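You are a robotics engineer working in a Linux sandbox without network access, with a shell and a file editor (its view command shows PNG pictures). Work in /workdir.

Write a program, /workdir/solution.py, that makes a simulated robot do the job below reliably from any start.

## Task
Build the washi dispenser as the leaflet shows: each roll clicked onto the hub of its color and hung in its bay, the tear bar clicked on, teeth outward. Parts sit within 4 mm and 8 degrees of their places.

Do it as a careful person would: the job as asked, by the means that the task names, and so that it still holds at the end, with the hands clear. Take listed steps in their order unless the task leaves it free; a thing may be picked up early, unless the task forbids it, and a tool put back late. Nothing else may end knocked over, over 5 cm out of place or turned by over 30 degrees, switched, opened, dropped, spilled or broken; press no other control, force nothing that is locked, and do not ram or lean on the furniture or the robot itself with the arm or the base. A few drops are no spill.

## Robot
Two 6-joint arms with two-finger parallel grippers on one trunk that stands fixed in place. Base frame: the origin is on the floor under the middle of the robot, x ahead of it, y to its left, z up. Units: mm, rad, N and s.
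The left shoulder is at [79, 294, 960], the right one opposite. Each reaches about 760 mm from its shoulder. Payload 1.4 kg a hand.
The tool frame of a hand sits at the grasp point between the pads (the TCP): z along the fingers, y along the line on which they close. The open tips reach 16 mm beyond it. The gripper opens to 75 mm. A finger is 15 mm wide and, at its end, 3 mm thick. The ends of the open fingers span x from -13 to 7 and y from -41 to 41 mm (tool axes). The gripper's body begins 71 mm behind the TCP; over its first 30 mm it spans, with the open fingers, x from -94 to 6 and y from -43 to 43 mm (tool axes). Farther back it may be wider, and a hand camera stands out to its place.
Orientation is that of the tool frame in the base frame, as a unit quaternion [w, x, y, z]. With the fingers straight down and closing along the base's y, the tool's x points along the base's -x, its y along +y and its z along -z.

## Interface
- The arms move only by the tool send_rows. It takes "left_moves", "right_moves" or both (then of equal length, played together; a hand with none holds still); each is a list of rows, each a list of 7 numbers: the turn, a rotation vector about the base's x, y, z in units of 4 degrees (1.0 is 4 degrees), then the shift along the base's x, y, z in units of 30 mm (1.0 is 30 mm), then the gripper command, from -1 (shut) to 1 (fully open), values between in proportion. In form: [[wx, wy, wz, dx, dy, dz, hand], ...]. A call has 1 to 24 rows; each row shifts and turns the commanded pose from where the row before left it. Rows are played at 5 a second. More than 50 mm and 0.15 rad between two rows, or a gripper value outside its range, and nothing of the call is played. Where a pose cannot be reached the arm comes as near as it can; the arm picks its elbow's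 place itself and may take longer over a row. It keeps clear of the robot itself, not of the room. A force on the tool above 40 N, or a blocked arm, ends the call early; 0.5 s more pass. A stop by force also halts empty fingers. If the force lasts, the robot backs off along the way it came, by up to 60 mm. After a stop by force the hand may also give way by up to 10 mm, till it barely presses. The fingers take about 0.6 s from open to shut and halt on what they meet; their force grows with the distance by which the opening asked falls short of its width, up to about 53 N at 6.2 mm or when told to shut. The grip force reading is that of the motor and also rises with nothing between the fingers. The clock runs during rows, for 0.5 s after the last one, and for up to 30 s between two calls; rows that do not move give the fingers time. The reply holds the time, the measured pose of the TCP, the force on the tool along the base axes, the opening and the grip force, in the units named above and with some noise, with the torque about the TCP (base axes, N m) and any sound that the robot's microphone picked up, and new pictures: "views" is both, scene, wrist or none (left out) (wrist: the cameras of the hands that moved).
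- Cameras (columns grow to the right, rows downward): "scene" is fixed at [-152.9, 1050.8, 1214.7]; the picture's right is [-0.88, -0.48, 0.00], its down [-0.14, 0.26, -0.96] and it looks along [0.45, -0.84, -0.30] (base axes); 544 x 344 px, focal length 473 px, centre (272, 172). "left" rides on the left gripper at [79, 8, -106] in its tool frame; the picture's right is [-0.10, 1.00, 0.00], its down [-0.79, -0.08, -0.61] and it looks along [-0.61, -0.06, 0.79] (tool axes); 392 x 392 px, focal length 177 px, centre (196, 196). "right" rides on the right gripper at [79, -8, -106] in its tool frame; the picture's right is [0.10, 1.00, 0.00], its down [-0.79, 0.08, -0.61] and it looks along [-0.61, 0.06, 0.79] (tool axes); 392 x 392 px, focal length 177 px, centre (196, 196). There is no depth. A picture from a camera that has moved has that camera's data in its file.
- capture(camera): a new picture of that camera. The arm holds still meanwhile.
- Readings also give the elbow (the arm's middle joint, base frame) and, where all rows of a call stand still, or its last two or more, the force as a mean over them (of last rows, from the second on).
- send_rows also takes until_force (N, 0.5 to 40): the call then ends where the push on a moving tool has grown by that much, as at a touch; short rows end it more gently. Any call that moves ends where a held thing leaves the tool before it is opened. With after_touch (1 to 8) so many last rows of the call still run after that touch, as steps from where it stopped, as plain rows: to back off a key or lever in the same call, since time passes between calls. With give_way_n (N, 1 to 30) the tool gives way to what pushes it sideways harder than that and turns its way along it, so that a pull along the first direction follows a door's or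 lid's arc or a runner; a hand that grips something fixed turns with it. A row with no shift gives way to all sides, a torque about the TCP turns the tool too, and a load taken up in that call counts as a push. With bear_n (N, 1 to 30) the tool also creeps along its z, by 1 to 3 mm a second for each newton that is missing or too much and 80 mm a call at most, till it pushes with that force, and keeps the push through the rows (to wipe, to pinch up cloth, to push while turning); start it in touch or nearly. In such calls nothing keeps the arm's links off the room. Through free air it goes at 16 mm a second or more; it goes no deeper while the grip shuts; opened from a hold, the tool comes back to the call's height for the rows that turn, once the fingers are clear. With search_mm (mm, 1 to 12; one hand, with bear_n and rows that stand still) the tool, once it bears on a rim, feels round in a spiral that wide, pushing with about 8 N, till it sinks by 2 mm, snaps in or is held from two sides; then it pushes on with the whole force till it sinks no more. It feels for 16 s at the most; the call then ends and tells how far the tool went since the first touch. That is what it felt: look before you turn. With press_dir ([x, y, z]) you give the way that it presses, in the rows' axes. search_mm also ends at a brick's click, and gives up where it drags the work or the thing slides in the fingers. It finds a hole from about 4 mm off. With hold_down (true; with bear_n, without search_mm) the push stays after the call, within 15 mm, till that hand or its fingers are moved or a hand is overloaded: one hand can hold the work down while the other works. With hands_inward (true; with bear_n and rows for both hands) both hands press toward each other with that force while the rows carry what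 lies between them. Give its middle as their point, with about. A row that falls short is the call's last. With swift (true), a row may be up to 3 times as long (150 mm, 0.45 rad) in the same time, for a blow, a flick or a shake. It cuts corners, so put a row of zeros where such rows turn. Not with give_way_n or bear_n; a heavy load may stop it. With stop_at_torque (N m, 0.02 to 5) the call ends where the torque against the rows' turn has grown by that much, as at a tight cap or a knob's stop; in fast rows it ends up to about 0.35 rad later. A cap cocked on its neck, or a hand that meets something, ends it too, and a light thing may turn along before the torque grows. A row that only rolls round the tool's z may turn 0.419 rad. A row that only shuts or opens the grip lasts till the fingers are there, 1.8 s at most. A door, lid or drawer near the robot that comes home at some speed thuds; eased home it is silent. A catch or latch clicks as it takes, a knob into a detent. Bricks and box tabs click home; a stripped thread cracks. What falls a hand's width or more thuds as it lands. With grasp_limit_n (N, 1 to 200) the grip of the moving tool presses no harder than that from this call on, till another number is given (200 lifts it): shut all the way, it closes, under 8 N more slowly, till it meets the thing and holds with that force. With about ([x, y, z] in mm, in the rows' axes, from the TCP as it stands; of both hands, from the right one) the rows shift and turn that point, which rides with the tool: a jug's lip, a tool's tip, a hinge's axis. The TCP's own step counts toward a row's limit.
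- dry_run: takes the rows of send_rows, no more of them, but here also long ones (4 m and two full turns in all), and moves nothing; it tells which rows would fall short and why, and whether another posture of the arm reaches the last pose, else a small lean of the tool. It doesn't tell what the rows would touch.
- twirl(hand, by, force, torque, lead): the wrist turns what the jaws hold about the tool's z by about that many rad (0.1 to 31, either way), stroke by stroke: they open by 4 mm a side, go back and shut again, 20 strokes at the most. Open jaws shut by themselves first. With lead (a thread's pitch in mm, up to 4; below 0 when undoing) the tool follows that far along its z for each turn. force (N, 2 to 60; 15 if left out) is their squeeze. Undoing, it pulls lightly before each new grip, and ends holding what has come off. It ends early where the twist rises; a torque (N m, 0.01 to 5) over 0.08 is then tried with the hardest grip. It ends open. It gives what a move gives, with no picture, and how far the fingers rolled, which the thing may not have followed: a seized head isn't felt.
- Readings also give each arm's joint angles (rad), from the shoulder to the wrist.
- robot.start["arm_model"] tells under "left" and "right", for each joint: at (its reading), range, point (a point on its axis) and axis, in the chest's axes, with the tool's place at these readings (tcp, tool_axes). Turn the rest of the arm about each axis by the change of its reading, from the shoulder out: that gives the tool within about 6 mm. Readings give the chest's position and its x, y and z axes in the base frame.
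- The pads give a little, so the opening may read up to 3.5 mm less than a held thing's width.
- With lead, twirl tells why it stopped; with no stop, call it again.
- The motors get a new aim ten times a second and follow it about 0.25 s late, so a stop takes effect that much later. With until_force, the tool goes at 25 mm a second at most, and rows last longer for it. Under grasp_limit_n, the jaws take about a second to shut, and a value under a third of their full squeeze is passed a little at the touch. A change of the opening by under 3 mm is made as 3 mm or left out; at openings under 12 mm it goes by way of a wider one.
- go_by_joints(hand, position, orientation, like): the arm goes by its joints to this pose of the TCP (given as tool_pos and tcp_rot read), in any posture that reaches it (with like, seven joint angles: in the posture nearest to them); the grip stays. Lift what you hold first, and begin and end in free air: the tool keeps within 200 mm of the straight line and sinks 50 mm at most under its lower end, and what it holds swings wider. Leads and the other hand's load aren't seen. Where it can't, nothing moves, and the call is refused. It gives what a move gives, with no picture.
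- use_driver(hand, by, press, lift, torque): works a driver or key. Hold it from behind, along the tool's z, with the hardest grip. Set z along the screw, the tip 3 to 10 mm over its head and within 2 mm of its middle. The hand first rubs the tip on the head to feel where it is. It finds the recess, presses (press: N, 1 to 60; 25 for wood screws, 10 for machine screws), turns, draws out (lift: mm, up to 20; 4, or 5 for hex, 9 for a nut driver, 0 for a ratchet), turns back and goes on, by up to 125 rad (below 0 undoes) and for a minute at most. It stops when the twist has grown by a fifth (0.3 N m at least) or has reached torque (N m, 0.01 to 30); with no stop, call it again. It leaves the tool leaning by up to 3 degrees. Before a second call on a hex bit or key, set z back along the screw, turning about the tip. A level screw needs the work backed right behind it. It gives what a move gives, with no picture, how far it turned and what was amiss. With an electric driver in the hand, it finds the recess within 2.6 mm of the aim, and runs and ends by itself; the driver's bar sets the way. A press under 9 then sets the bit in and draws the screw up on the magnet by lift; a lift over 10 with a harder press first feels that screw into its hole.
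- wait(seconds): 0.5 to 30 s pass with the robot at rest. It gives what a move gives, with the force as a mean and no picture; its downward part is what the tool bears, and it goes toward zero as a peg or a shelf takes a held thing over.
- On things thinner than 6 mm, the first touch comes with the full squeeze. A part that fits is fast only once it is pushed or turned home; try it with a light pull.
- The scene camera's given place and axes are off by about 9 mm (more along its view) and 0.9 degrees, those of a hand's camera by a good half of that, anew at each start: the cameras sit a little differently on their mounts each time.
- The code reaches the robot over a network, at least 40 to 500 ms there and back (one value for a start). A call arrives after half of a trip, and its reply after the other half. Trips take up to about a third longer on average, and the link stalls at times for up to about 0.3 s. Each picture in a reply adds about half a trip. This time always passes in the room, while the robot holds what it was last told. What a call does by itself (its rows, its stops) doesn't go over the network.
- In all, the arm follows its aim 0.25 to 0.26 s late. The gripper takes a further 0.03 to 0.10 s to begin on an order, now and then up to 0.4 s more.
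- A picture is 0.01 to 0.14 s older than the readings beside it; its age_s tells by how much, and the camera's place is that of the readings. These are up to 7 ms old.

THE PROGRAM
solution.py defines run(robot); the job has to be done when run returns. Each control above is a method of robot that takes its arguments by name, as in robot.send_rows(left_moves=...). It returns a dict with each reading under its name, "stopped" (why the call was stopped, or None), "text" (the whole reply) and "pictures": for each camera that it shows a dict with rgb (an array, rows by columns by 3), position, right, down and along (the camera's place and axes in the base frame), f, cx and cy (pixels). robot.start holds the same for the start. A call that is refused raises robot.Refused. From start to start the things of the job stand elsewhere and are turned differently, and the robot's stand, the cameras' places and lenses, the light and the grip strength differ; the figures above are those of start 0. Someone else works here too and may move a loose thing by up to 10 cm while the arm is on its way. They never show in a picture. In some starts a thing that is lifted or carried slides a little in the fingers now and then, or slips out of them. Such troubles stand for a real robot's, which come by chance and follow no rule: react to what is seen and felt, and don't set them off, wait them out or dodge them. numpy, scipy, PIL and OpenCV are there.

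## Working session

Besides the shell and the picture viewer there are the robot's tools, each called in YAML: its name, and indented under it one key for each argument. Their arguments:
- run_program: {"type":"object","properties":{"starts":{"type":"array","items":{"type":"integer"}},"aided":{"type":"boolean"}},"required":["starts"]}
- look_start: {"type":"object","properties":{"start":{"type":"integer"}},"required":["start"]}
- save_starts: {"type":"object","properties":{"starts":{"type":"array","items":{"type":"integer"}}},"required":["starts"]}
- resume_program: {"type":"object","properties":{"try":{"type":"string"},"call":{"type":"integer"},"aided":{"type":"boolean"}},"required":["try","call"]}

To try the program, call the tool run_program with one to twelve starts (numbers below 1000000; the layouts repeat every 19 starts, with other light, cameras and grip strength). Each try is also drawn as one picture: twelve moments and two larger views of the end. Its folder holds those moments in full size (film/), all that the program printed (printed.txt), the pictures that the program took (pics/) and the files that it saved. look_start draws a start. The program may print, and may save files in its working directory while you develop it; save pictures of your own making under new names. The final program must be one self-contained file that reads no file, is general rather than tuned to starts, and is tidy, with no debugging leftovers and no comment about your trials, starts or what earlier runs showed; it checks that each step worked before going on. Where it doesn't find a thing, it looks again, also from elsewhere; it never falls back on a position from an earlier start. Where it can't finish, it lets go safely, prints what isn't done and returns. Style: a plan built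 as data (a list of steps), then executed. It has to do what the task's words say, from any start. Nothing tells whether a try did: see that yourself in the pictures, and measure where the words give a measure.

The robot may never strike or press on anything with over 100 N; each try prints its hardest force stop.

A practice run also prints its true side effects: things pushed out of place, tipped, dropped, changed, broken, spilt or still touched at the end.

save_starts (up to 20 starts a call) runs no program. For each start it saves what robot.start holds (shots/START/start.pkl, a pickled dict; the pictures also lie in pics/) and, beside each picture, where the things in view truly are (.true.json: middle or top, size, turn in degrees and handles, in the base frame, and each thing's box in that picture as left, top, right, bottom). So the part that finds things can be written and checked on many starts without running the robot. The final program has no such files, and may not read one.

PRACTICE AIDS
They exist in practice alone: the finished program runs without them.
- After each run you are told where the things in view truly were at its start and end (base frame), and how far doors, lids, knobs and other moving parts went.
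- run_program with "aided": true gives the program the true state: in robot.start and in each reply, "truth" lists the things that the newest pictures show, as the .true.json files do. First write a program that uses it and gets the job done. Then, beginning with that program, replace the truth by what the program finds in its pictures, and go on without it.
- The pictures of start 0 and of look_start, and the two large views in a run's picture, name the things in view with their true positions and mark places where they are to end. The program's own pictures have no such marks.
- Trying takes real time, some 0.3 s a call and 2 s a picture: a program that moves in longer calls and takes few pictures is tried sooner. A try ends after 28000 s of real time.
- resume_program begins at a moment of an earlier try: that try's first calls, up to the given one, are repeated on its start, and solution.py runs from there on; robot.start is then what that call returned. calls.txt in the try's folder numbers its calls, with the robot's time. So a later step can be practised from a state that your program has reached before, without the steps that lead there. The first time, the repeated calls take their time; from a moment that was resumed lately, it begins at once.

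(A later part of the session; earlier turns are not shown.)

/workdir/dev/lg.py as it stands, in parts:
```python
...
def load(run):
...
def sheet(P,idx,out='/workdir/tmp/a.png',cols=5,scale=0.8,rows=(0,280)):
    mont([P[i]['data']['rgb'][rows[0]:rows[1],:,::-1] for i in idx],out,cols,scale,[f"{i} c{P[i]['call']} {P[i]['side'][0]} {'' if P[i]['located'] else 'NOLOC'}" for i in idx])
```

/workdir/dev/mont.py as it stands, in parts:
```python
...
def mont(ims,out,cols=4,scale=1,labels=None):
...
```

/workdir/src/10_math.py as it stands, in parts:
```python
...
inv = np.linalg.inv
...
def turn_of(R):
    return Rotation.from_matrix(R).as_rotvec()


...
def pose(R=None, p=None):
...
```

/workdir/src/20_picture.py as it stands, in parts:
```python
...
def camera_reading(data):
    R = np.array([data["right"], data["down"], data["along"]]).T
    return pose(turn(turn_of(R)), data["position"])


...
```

```bash
cd /workdir; cat dev/e3.py dev/rec.py dev/lg.py dev/mont.py; cat dev/shape0.py dev/shape1.py
```

```text
def base(arm, R, p):  # pose given in the base frame -> world
    return inv(arm.to_base) @ pose(R, p)
def view_pose(arm, target, yaw, lean, dist, up=20):
    R = aim(yaw, lean); a = np.radians(37.6 - up)
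    cam = np.array(target) - R @ np.array([-np.sin(a), 0, np.cos(a)]) * dist
    return pose(R, cam - R @ arm.mount[:3, 3])
def safe(arm, T, z=110):
    if arm.room([T])[0] < 0.03: print('no room', T[:3, 3]); return False
    c = arm.tool
    if c[2, 3] < z: arm.go(shifted(c, Z * (z - c[2, 3])), rest=0)
    if T[2, 3] < z: arm.go(shifted(T, Z * (z - T[2, 3])), rest=0)
    ok = arm.go(T, rest=3)
    if not ok: print('FAILED', arm.reply['stopped'], [v for k, v in arm.reply.items() if 'out of reach' in k])
    return ok
def calib(arm):
    s = 1 if arm.side == 'left' else -1
    arm.look(arm.robot.start['pictures'][arm.side])
    for p, yaw, lean in [((380, 220 * s, 930), -10 * s, 0), ((470, 150 * s, 900), -50 * s, 10), ((400, 150*s, 860), 20 * s, 15), ((330, 180 * s, 880), -70 * s, -10), ((450, 200 * s, 870), 0, 25)]:
        arm.go(base(arm, aim(yaw, lean), p), rest=3); T0 = arm.camera_at(arm.reading); pic = arm.look()
        print(arm.side, pic.located, gap(pic.T, T0) / spread(1, 1))
def truth(arm, name, r=None):
    for t in (r or arm.robot.start)['truth']:
        if t['name'] == name: return t
def run(robot):
    mp = rough_mat_place(robot.start)
    L, R = Arm(robot, 'left', mp), Arm(robot, 'right', mp)
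    M = truth(L, 'blue work mat'); Mi = inv(pose(about(Z, M['yaw'] + 90), M['centre'][:2] + [748]))
    def tw(name): return apply(Mi, truth(L, name)['centre'])
    c = robot.start['pictures']['scene']; print(c['position'], c['along'])
    hd = heading(c['along'])
    L.opening = 75
    calib(L)
    for name in ['green hub']:
        for yaw, lean, d, up in [(0, 0, 150, 30), (-40, 20, 110, 38), (30, 15, 105, 40), (-80, 30, 90, 35), (-20, 35, 85, 30), (-60, 38, 100, 22)]:
            T = view_pose(L, tw(name) + [0, 0, 0], yaw, lean, d, up); print(T[:3, 3], (T @ L.mount)[:3, 3])
            if T[2, 3] < 52: T[2, 3] = 52
            if safe(L, T): print(L.look().located)
    for yaw, lean in [(-20, 10), (-70, 15), (20, 15)]:
        T = view_pose(L, tw('hub holder'), yaw, lean, 150, 25); T[2, 3] = max(T[2, 3], 55)
        if safe(L, T): print(L.look().located)
    # small steps
    T = pose(aim(-20, 15), [-20, 120, 60]); safe(L, T); p0 = L.look(); r0 = L.reading; c0 = L.command
    for ax in range(3):
        for st in [.5, .5, .5, .5, -.5, -.5, -.5, -.5, -1, -1, 2]:
            L.send([np.r_[np.eye(3)[ax] * st, 0, 0, 0], np.zeros(6)]); pic = L.look()
            print('step', ax, st, 'cmd', gap(L.command, c0)[:3], 'read', gap(L.reading, r0) / spread(1, 1), 'true', gap(pic.tool, p0.tool) / spread(1, 1), L.force)
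    safe(L, base(L, aim(0, 0), [330, 330, 930]))
    calib(R)
    for name, views in [('purple washi roll', [(0, 0, 150, 30), (-40, 20, 110, 38), (30, 15, 105, 40), (80, 30, 90, 35)]), ('tear bar', [(0, 15, 130, 35), (60, 20, 130, 35), (-70, 20, 130, 35), (0, 30, 90, 35), (85, 30, 110, 30)])]:
        for yaw, lean, d, up in views:
            T = view_pose(R, tw(name), yaw, lean, d, up); T[2, 3] = max(T[2, 3], 45)
            if safe(R, T): print(R.look().located)
    safe(R, pose(aim(0, 10), [0, -250, 100]))
    for op in [75, 60, 44, 30, 20, 14, 0]:
        R.grip(op, rest=5); R.look(); print(op, R.width)


# ---- development recorder
import pickle as _pk, traceback as _tb
np.set_printoptions(precision=2, suppress=True, linewidth=200)
_LOG = []
class _Rec:
    def __init__(s, r):
        s._r = r; s.start = r.start; s.Refused = r.Refused; _LOG.append(('start', {}, r.start))
    def __getattr__(s, name):
        f = getattr(s._r, name)
        def g(**kw):
            r = f(**kw); _LOG.append((name, kw, r)); return r
        return g
def note(tag, **kw): _LOG.append(('note:' + tag, kw, {}))
_look = Arm.look
def _look2(s, *a, **k):
    pic = _look(s, *a, **k); note('pic', side=s.side, T=pic.T, located=pic.located, mount=s.mount, reading=s.reading, width=s.width, model=s.model, to_base=s.to_base); return pic
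Arm.look = _look2
_run = run
def run(robot):
    try: _run(_Rec(robot))
    except Exception: print(_tb.format_exc())
    finally: _pk.dump(_LOG, open('log.pkl', 'wb'))
import pickle,sys,glob
sys.path.insert(0,'/workdir/dev')
from mont import mont
for _f in sorted(glob.glob('/workdir/src/*.py')): exec(compile(open(_f).read(),_f,'exec'))
np.set_printoptions(precision=2,suppress=True,linewidth=200)
def load(run):
    d=glob.glob(f'/workdir/runs/{run:03d}_*')[0]
    log=pickle.load(open(d+'/log.pkl','rb')); P=[]; data=None; ncall=0; tr=None
    for n,kw,r in log:
        if n=='start': st=r
        elif not n.startswith('note'): ncall+=1
        if r.get('pictures'): data=r['pictures']; tr=r.get('truth')
        if n=='note:pic':
            d_=data[kw['side']] if kw['side'] in data else st['pictures'][kw['side']]
            P.append(dict(kw,data=d_,call=ncall,truth=tr))
    return log,P
def mk(p):
    pic=Picture(p['data'],p['T']); pic.located=p['located']; pic.width=p['width']; pic.mount=p['mount']; pic.tool=p['T']@inv(p['mount']); pic.side=p['side']; return pic
def sheet(P,idx,out='/workdir/tmp/a.png',cols=5,scale=0.8,rows=(0,280)):
    mont([P[i]['data']['rgb'][rows[0]:rows[1],:,::-1] for i in idx],out,cols,scale,[f"{i} c{P[i]['call']} {P[i]['side'][0]} {'' if P[i]['located'] else 'NOLOC'}" for i in idx])
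import sys,cv2,numpy as np,glob
def mont(ims,out,cols=4,scale=1,labels=None):
    L=[]
    for i,im in enumerate(ims):
        im=cv2.resize(im,None,fx=scale,fy=scale,interpolation=cv2.INTER_CUBIC) if scale!=1 else im.copy()
        if labels: cv2.putText(im,str(labels[i]),(4,16),0,0.5,(0,255,255),1)
        L.append(im)
    h=max(i.shape[0] for i in L); w=max(i.shape[1] for i in L)
    L=[np.pad(i,((0,h-i.shape[0]),(0,w-i.shape[1]),(0,0))) for i in L]
    while len(L)%cols: L.append(np.zeros_like(L[0]))
    cv2.imwrite(out,np.vstack([np.hstack(L[i:i+cols]) for i in range(0,len(L),cols)]))
if __name__=='__main__':
    out,cols,scale=sys.argv[1],int(sys.argv[2]),float(sys.argv[3]); fs=sys.argv[4:]
    mont([cv2.imread(f) for f in fs],out,cols,scale,[f.split('/')[-1] for f in fs])
from scipy.spatial import ConvexHull
def prism(poly,x0,x1): return np.array([(x,y,z) for x in (x0,x1) for y,z in poly],float)
def box(x0,x1,y0,y1,z0,z1): return prism([(y0,z0),(y1,z0),(y1,z1),(y0,z1)],x0,x1)
def prism_edges(poly,x0,x1):
    E=[]
    for i,(a,b) in enumerate(zip(poly,poly[1:]+poly[:1])):
        E+=[((x0,*a),(x0,*b)),((x1,*a),(x1,*b)),((x0,*a),(x1,*a))]
    return E
def rect(y0,y1,z0,z1): return [(y0,z0),(y1,z0),(y1,z1),(y0,z1)]
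def planes(V):
    e=ConvexHull(V).equations; _,i=np.unique(np.round(e,3),axis=0,return_index=True); return e[i]
def hidden(P,eye,solids,eps=0.4):
    D=eye-P; D/=np.linalg.norm(D,axis=1)[:,None]; out=np.zeros(len(P),bool)
    for e in solids:
        a=P@e[:,:3].T+e[:,3]+eps; b=D@e[:,:3].T
        t=-a/np.where(np.abs(b)<1e-9,1e-9,b)
        lo=np.where(b<0,t,0).max(1).clip(0); hi=np.where(b>=0,t,1e9).min(1)
        out|=lo<hi
    return out
def sample(E,n=None,step=3):
    E=np.array(E,float); L=np.linalg.norm(E[:,1]-E[:,0],axis=1)
    if n is None: n=np.maximum(1,(L/step).astype(int))
    P=[];D=[]
    for e,k,l in zip(E,n,L):
        t=(np.arange(k)+1)/(k+1); P.append(e[0]+t[:,None]*(e[1]-e[0])); D.append(np.tile((e[1]-e[0])/l,(k,1)))
    return np.vstack(P),np.vstack(D),n
def lin(rgb): return (rgb.astype(np.float32)/255)**2.2
def find_edges(img,uv,N,rng):
    t=np.arange(-rng-1,rng+1.01,0.5); Tn=np.c_[-N[:,1],N[:,0]]
    pr=0
    for o in (-1,0,1):
        Q=(uv[:,None]+t[None,:,None]*N[:,None]+o*Tn[:,None]).astype(np.float32)
        pr=pr+cv2.remap(img,Q[...,0],Q[...,1],cv2.INTER_CUBIC)/3
    d=(pr[:,2:]-pr[:,:-2]); ref=pr.mean(1)[:,None]+0.02
    g=np.linalg.norm(d/np.sqrt(ref),axis=2); t=t[1:-1]
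    pk=(g[:,1:-1]>=g[:,:-2])&(g[:,1:-1]>g[:,2:])
    j=(g[:,1:-1]*pk*np.exp(-0.5*(t[1:-1]/rng)**2)).argmax(1)+1; i=np.arange(len(j))
    a,b,c=g[i,j-1],g[i,j],g[i,j+1]
    return t[j]+0.25*(a-c)/np.minimum(a-2*b+c,-1e-9),b*pk[i,j-1]
def overlay(rgb,uv,box,z=5,col=(0,255,255),gam=0.75):
    x0,y0,x1,y1=box; im=(255*(rgb[y0:y1,x0:x1,::-1]/255.)**gam).astype(np.uint8)
    im=cv2.resize(im,None,fx=z,fy=z,interpolation=cv2.INTER_CUBIC)
    for u,v in uv: cv2.circle(im,(int(((u-x0+.5)*z-.5)*16),int(((v-y0+.5)*z-.5)*16)),16,col,-1,cv2.LINE_AA,4)
    return im
def fit_shape(build,par,free,views,pose,ranges=(4,3,2,2,1.5,1.5),camfree=0.3,posefree=(0,1,5)):
    par=dict(par); pose=pose.copy(); cams=[v[1].copy() for v in views]; imgs=[lin(v[0]) for v in views]
    for rng in ranges:
        obs=[]
        for img,Tc,v in zip(imgs,cams,views):
            eye=app(inv(pose),Tc[:3,3]); P,D,S,key=build(par,eye,None)
            uv=proj(Tc,app(pose,P)); t=proj(Tc,app(pose,P+D*.1))-uv; ln=np.linalg.norm(t,axis=1); t/=ln[:,None]+1e-9; N=np.c_[-t[:,1],t[:,0]]
            ok=~hidden(P,eye,S)&(uv.min(1)>6)&(uv.max(1)<385)&(app(inv(Tc)@pose,P)[:,2]>15)
            dark=cv2.dilate((v[0].max(2)<45).astype(np.uint8),np.ones((5,5))); dark[:165]=0
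            ii=uv.clip(0,391).astype(int); ok&=dark[ii[:,1],ii[:,0]]==0
            o,g=find_edges(img,uv[ok],N[ok],rng); k=np.nonzero(ok)[0][g>0.02]; o=o[g>0.02]; g=g[g>0.02]
            obs.append((k,uv[k]+o[:,None]*N[k],N[k],np.sqrt(np.minimum(g/0.08,1)),key,eye))
        nf=len(free); npz=len(posefree)
        def unpack(x):
            p=dict(par); p.update({k:par[k]+x[i] for i,k in enumerate(free)}); d=np.zeros(6); d[list(posefree)]=x[nf:nf+npz]
            return p,bump(pose,d*[1,1,1,.01,.01,.01]),[bump(c,x[nf+npz+6*i:nf+npz+6+6*i]*[1,1,1,.003,.003,.003]) for i,c in enumerate(cams)]
        def f(x):
            p,po,cs=unpack(x); out=[]
            for (k,q,N,w,key,eye),c,v in zip(obs,cs,views):
                P=build(p,eye,key)[0]; out.append(w*((proj(c,app(po,P[k]))-q)*N).sum(1))
                out.append(delta(c,v[1])/[1,1,1,.003,.003,.003]/camfree*0.3)
            return np.r_[np.concatenate(out),x[:nf]*0.1]
        r=least_squares(f,np.zeros(nf+npz+6*len(views)),loss='cauchy',f_scale=rng/4,max_nfev=6)
        par,pose,cams=unpack(r.x)
    print('median',np.median(np.abs(r.fun)),{k:round(float(par[k]),2) for k in free},pose[:3,3],np.degrees(rvec(pose[:3,:3])))
    return par,pose,cams
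def draw(build,par,pose,views,cams,out,cols=2,size=780):
    ims=[]
    for v,Tc in zip(views,cams):
        eye=app(inv(pose),Tc[:3,3]); P,D,S,key=build(par,eye,None)
        P=P[~hidden(P,eye,S)&(app(inv(Tc)@pose,P)[:,2]>15)]; uv=proj(Tc,app(pose,P)); uv=uv[(uv.min(1)>0)&(uv.max(1)<392)]
        lo=(uv.min(0)-8).clip(0).astype(int); hi=(uv.max(0)+8).clip(0,392).astype(int)
        ims.append(overlay(v[0],uv,(*lo,*hi),size/max(hi-lo)))
    mont(ims,out,cols)
def stand_build(p,eye,key):
    g=type('P',(),p); c=g.yc
    prof=[(c-g.wf,g.hb),(c+g.wb,g.hb),(c+g.wb,g.hs),(c+g.wt,g.H),(c+g.fl,g.H),(c+g.sl,g.hf),(c+g.sl,g.h0),(c-g.sl,g.h0),(c-g.sl,g.hf),(c-g.fl,g.H),(c-g.wt,g.H),(c-g.wf,g.hs)]
    E=prism_edges(rect(-g.W,g.W,0,g.hb),-g.L,g.L)+prism_edges(rect(g.r0,g.r1,g.hb,g.hr),-g.rl,g.rl)
    S=[box(-g.L,g.L,-g.W,g.W,0,g.hb),box(-g.rl,g.rl,g.r0,g.r1,0,g.hr)]
    for i in range(-2,3):
        x0,x1=i*g.pitch-g.t/2,i*g.pitch+g.t/2; E+=prism_edges(prof,x0,x1)
        if key is None: S+=[prism([(c+g.sl,g.hb)]+prof[1:6],x0,x1),prism([(c-g.sl,g.hb)]+prof[8:]+prof[:1],x0,x1),box(x0,x1,c-g.sl-2,c+g.sl+2,0,g.h0)]
    P,D,n=sample(E,key)
    return P,D,[planes(s) for s in S] if key is None else None,n
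exec(open('/workdir/dev/vis0.py').read()); exec(open('/workdir/dev/mat0.py').read()); exec(open('/workdir/dev/shape0.py').read())
def circ(r,z,n=48,c=(0,0)):
    a=np.arange(n)*2*np.pi/n
    return np.c_[c[0]+r*np.cos(a),c[1]+r*np.sin(a),np.full(n,z)],np.c_[-np.sin(a),np.cos(a),0*a]
def cone(r0,z0,r1,z1): return planes(np.r_[circ(r0,z0,24)[0],circ(r1,z1,24)[0]])
def sides(r,z0,z1,eye,n=6,c=(0,0)):
    e=eye[:2]-c; d=np.hypot(*e); a=np.arctan2(e[1],e[0])+np.array([-1,1])*np.arccos(min(1,r/d))
    P=np.array([(c[0]+r*np.cos(b),c[1]+r*np.sin(b),z) for b in a for z in np.linspace(z0,z1,n+2)[1:-1]])
    return P,np.tile([0,0,1.],(len(P),1))
def cat(L): return np.vstack([a for a,b in L]),np.vstack([b for a,b in L])
def hub_build(p,eye,key):
    g=type('P',(),p)
    P,D=cat([circ(g.rf,g.z0),circ(g.rf,g.z1),circ(g.rd,g.z1),circ(g.rd,g.z2),circ(g.rc,g.z3),circ(g.rs,g.z3,12),circ(g.rs,g.z4,12),sides(g.rd,g.z1,g.z2,eye),sides(g.rs,g.z3,g.z4,eye,3)])
    S=[cone(g.rf,g.z0,g.rf,g.z1),cone(g.rd,g.z0,g.rd,g.z2),cone(g.rd,g.z2,g.rc,g.z3),cone(g.rs,0,g.rs,g.z4)] if key is None else None
    return P,D,S,1
def roll_build(p,eye,key):
    g=type('P',(),p)
    P,D=cat([circ(g.ro,g.z0),circ(g.ro,g.z1),circ(g.ri,g.z1),circ(g.rm,g.z1),circ(g.ri,g.z0),sides(g.ro,g.z0,g.z1,eye)])
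    S=None
    if key is None:
        V=np.stack([circ(r,z,24)[0] for r in (g.ri,g.ro) for z in (g.z0,g.z1)]); S=[planes(np.r_[V[:,i],V[:,i-1]]) for i in range(24)]
    return P,D,S,1
def holder_build(p,eye,key):
    g=type('P',(),p)
    P,D,n=sample(prism_edges(rect(-g.W,g.W,g.z0,g.H),-g.W,g.W),key)
    P,D=cat([(P,D)]+[circ(g.r,g.H,20,(a*g.s,b*g.s)) for a in (-1,1) for b in (-1,1)])
    return P,D,[planes(box(-g.W,g.W,-g.W,g.W,g.z0,g.H))] if key is None else None,n
def bar_build(p,eye,key):
    g=type('P',(),p)
    E=prism_edges(rect(g.y0,g.y1,g.z0,g.H),-g.L,g.L)+[((-g.L,g.yt,g.H),(g.L,g.yt,g.H))]
    P,D,n=sample(E,key)
    P,D=cat([(P,D)]+[circ(g.r,g.H,20,(a*g.s,g.yh)) for a in (-1,1)])
    return P,D,[planes(box(-g.L,g.L,g.y0,g.y1,g.z0,g.H)),planes(box(-g.L,g.L,g.yt,g.y1,g.H-1,g.H))] if key is None else None,n
```

View /workdir/start0/pics/000_scene.png

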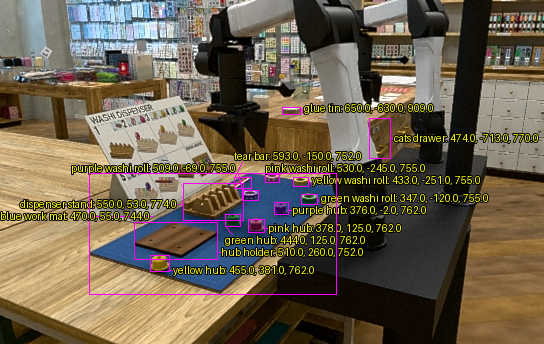

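```bash
cd /workdir; cat > /tmp/a.py <<'E'
exec(open('/workdir/dev/lg.py').read())
log,P=load(6)
print(len(P))
sheet(P,[0,1,2,3,6,8,9,10,12,13,49,50,55,57,59,61,62,64,67,70],cols=5,scale=0.95,rows=(0,392))
E
python3 /tmp/a.py; python3 - <<'E'
import json
for s in range(19):
    t=json.load(open(f'/workdir/shots/{s}/pics/000_scene.true.json')) if False else None
import glob
print(glob.glob('/workdir/shots/0/pics/*'))
print(open(glob.glob('/workdir/shots/0/pics/*scene*true.json')[0]).read()[:3000])
E
```

```text
71
['/workdir/shots/0/pics/000_scene.png', '/workdir/shots/0/pics/000_left.json', '/workdir/shots/0/pics/000_left.png', '/workdir/shots/0/pics/000_scene.json', '/workdir/shots/0/pics/000_scene.true.json', '/workdir/shots/0/pics/000_right.true.json', '/workdir/shots/0/pics/000_right.png', '/workdir/shots/0/pics/000_left.true.json', '/workdir/shots/0/pics/000_right.json']
{"time_s": 0.0, "things": [{"name": "dispenser stand", "centre": [550.0, 53.0, 774.0], "size": [142.0, 100.0, 52.0], "yaw": 91.0, "tilt": 0, "foot_top_z": [748.0, 800.0], "box": [183, 183, 243, 220]}, {"name": "pink hub", "centre": [378.0, 125.0, 762.0], "size": [37.0, 37.0, 29.0], "yaw": -67.0, "tilt": 0, "foot_top_z": [748.0, 777.0], "box": [248, 219, 264, 232]}, {"name": "yellow hub", "centre": [455.0, 381.0, 762.0], "size": [37.0, 37.0, 29.0], "yaw": 1.0, "tilt": 0, "foot_top_z": [748.0, 777.0], "box": [150, 255, 169, 271]}, {"name": "green hub", "centre": [444.0, 125.0, 762.0], "size": [37.0, 37.0, 29.0], "yaw": -92.0, "tilt": 0, "foot_top_z": [748.0, 777.0], "box": [225, 214, 240, 226]}, {"name": "purple hub", "centre": [376.0, -2.0, 762.0], "size": [37.0, 37.0, 29.0], "yaw": -79.0, "tilt": 0, "foot_top_z": [748.0, 777.0], "box": [274, 202, 288, 214]}, {"name": "pink washi roll", "centre": [530.0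, -245.0, 755.0], "size": [44.0, 44.0, 15.0], "yaw": 21.0, "tilt": 0, "foot_top_z": [748.0, 763.0], "box": [265, 174, 279, 182]}, {"name": "yellow washi roll", "centre": [433.0, -251.0, 755.0], "size": [44.0, 44.0, 15.0], "yaw": -164.0, "tilt": 0, "foot_top_z": [748.0, 763.0], "box": [293, 177, 308, 186]}, {"name": "green washi roll", "centre": [347.0, -120.0, 755.0], "size": [44.0, 44.0, 15.0], "yaw": 67.0, "tilt": 0, "foot_top_z": [748.0, 763.0], "box": [301, 194, 317, 204]}, {"name": "purple washi roll", "centre": [509.0, -69.0, 755.0], "size": [44.0, 44.0, 15.0], "yaw": 105.0, "tilt": 0, "foot_top_z": [748.0, 763.0], "box": [242, 190, 258, 200]}, {"name": "tear bar", "centre": [593.0, -150.0, 752.0], "size": [134.0, 18.0, 9.0], "yaw": -84.0, "tilt": 0, "foot_top_z": [748.0, 757.0], "box": [234, 177, 251, 188]}, {"name": "mounting board", "centre": [450.0, -630.0, 901.0], "size": [150.0, 110.0, 2.0], "yaw": -90.0, "tilt": 0, "foot_top_z": [900.0, 902.0]}, {"name": "hub holder", "centre": [510.0, 260.0, 752.0], "size": [132.0, 132.0, 9.0], "yaw": -90.0, "tilt": 0, "foot_top_z": [748.0, 757.0], "box": [134, 222, 217, 259]}, {"name": "blue work mat", "centre": [470.0, 55.0, 744.0], "size": [680.0, 340.0, 8.0], "yaw": -90.0, "tilt": 0, "foot_top_z": [740.0, 748.0], "box": [89, 173, 336, 294]}, {"name": "cats drawer", "centre": [474.0, -713.0, 770.0], "handles": [[298.0, -713.0, 769.0]], "moves": "slides", "axis": [-1.0, 0.0, 0.0], "now": 0.0, "shut_open": [0.0, 302.0], "box": [369, 118, 390, 158]}, {"name": "glue tin", "centre": [650.0, -630.0, 909.0], "size": [72.0, 72.0, 18.0], "yaw": 180.0, "tilt": 0, "foot_top_z": [900.0, 918.0], "box": [282, 107, 300, 114]}]}
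```

View /workdir/tmp/a.png

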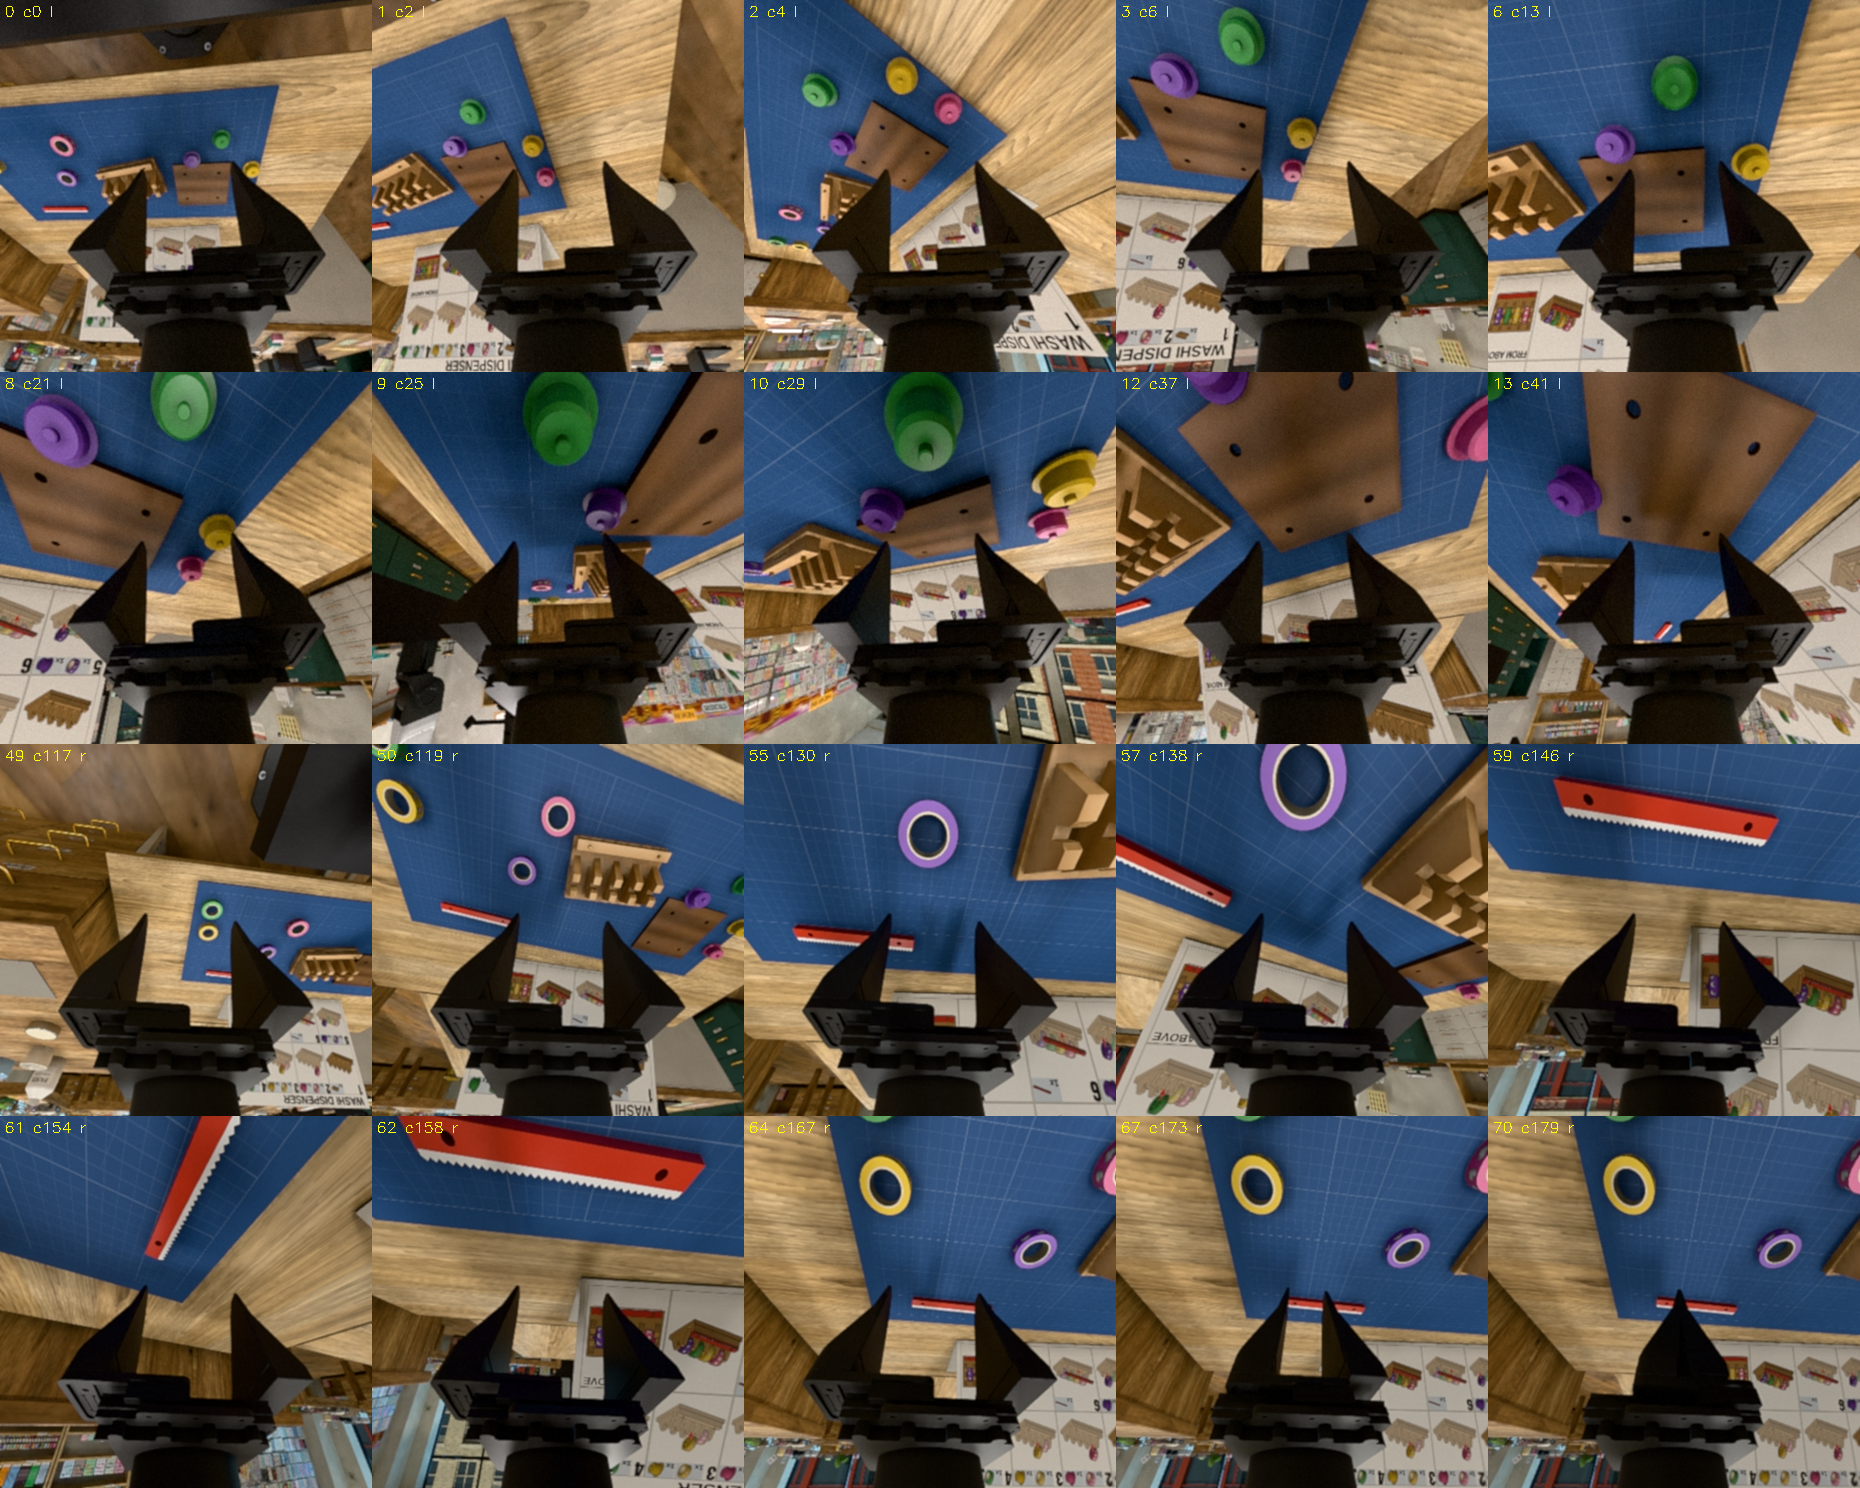

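```bash
cd /workdir; cat > /tmp/a.py <<'E'
exec(open('/workdir/dev/lg.py').read())
log,P=load(6)
ims=[]
for i in [4,59,62,66,68,70]:
    im=P[i]['data']['rgb'][160:260,115:285,::-1]
    ims.append((255*(im/255.)**0.55).astype(np.uint8))
mont(ims,'tmp/a.png',2,4.5)
E
python3 /tmp/a.py
```

```text
(no output)
```

View /workdir/tmp/a.png

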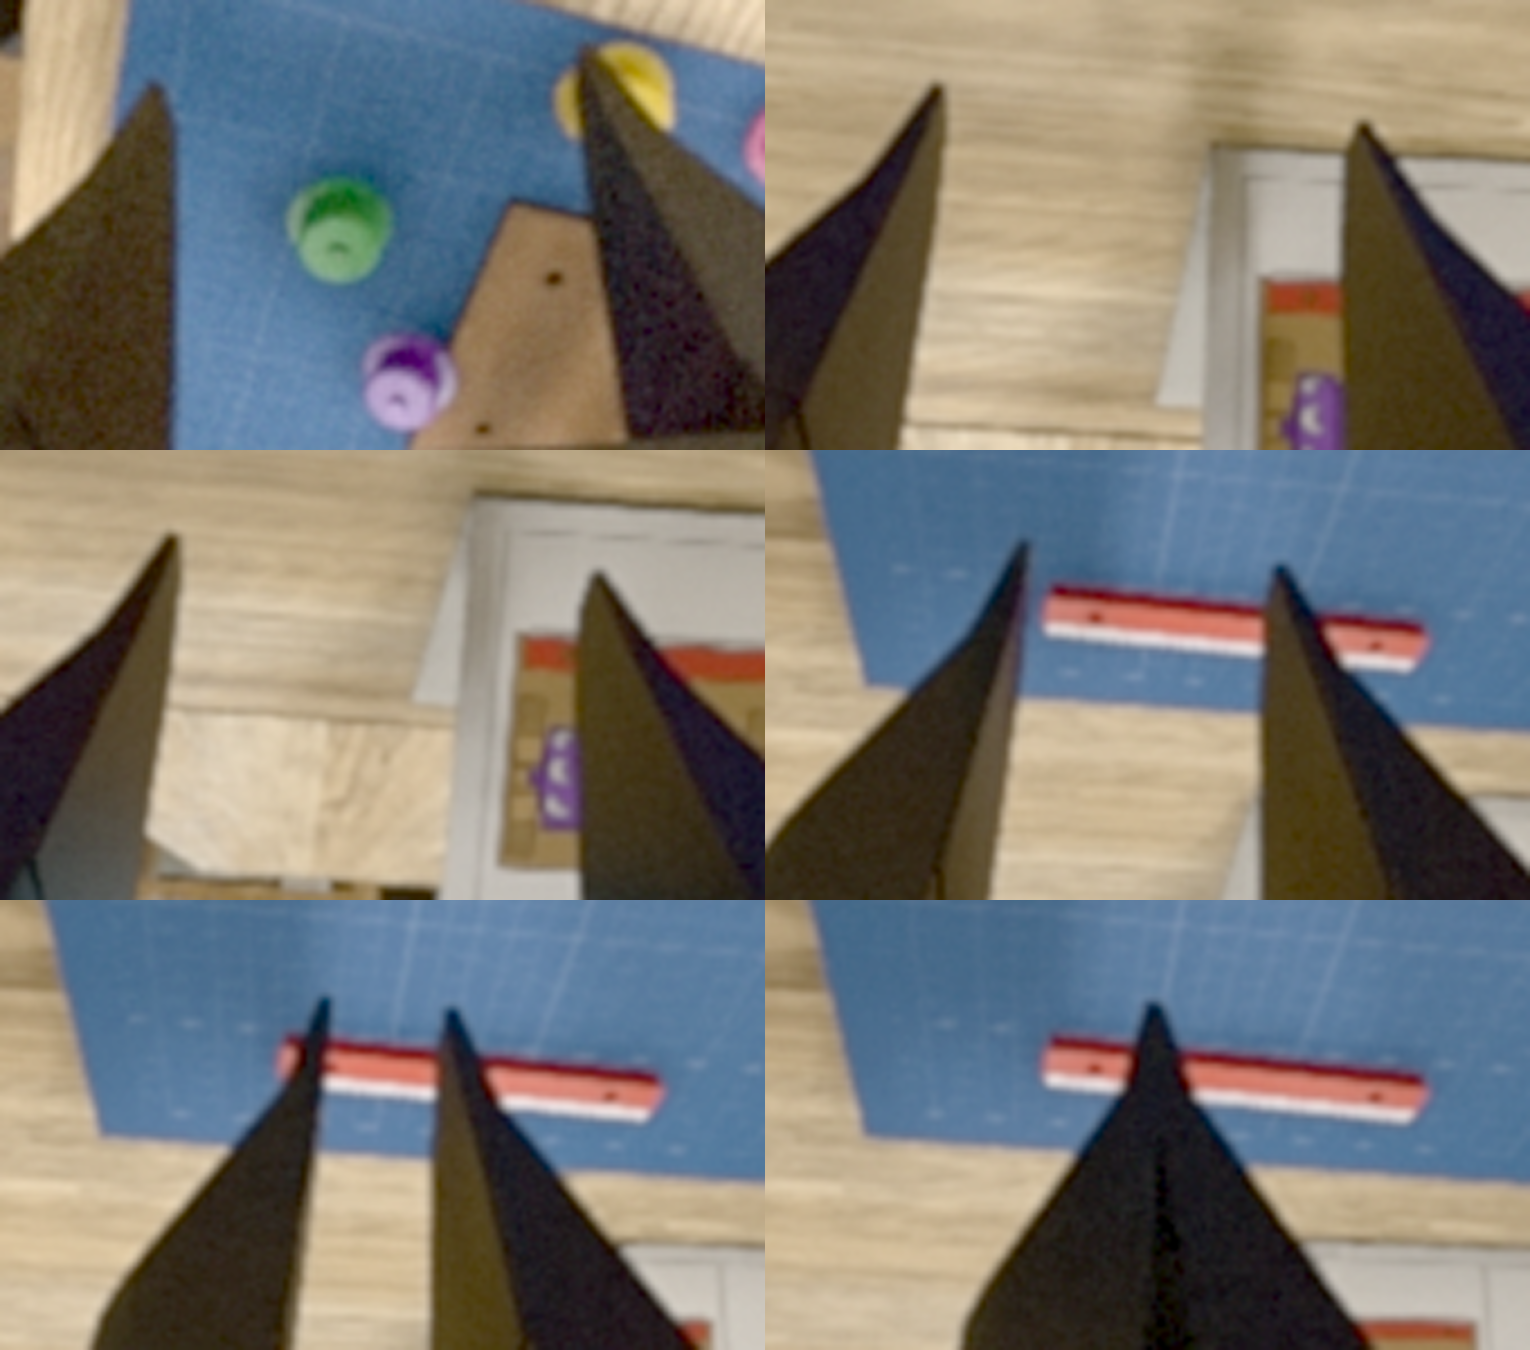

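```bash
cd /workdir; cat > /tmp/a.py <<'E'
exec(open('/workdir/dev/lg.py').read())
log,P=load(6)
# silhouettes in the tool frame: look at the dark outline for several openings
def nominal(side):
    st=log[0][2]
    w,x,y,z=st[side+'_tcp_rot']; T=pose(Rotation.from_quat([x,y,z,w]).as_matrix(),st[side+'_tool_pos'])
    return inv(T)@camera_reading(st['pictures'][side])
print(nominal('left'),nominal('right'))
for i in [64,65,66,67,68,69,70]: print(P[i]['width'])
ims=[]
for s in range(19):
    st=pickle.load(open(f'shots/{s}/start.pkl','rb'))
    for side in ['left','right']:
        d=st['pictures'][side]
        w,x,y,z=st[side+'_tcp_rot']; T=pose(Rotation.from_quat([x,y,z,w]).as_matrix(),st[side+'_tool_pos'])
        M=inv(T)@camera_reading(d)
        if s<6: print(s,side,d['f'],d['cx'],d['cy'],M[:3,3],turn_of(M[:3,:3]),st[side+'_width'])
        im=d['rgb'][160:260,115:285,::-1]; ims.append((255*(im/255.)**0.55).astype(np.uint8))
mont(ims,'tmp/a.png',6,1.6)
E
python3 /tmp/a.py
```

```text
[[  -0.1    -0.79   -0.61   79.32]
 [   1.     -0.08   -0.06    8.7 ]
 [   0.     -0.61    0.79 -106.84]
 [   0.      0.      0.      1.  ]] [[   0.1    -0.79   -0.61   79.9 ]
 [   1.      0.08    0.06   -8.07]
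 [   0.     -0.61    0.79 -106.42]
 [   0.      0.      0.      1.  ]]
75.0
60.0
44.0
30.0
20.0
14.0
0.0
0 left 177.4 196.0 196.0 [  79.83    8.14 -106.55] [-0.5  -0.55  1.6 ] 75.0
0 right 177.4 196.0 196.0 [  79.19   -7.81 -106.54] [-0.53 -0.48  1.41] 75.0
1 left 177.4 196.0 196.0 [  78.89    7.42 -106.63] [-0.5  -0.55  1.6 ] 75.0
1 right 177.4 196.0 196.0 [  79.8    -7.49 -106.62] [-0.53 -0.48  1.42] 75.0
2 left 177.4 196.0 196.0 [  78.8     7.21 -106.69] [-0.5  -0.55  1.6 ] 74.9
2 right 177.4 196.0 196.0 [  79.99   -7.69 -106.57] [-0.53 -0.49  1.41] 74.9
3 left 177.4 196.0 196.0 [  79.23    7.04 -107.25] [-0.5  -0.54  1.6 ] 74.9
3 right 177.4 196.0 196.0 [  79.71   -7.04 -106.6 ] [-0.53 -0.48  1.42] 74.9
4 left 177.4 196.0 196.0 [  80.51    8.48 -105.32] [-0.5  -0.55  1.6 ] 75.0
4 right 177.4 196.0 196.0 [  79.79   -8.16 -106.51] [-0.53 -0.48  1.41] 75.0
5 left 177.4 196.0 196.0 [  80.23    7.44 -106.65] [-0.5  -0.55  1.6 ] 74.9
5 right 177.4 196.0 196.0 [  78.93   -7.42 -106.57] [-0.54 -0.49  1.41] 74.9
```

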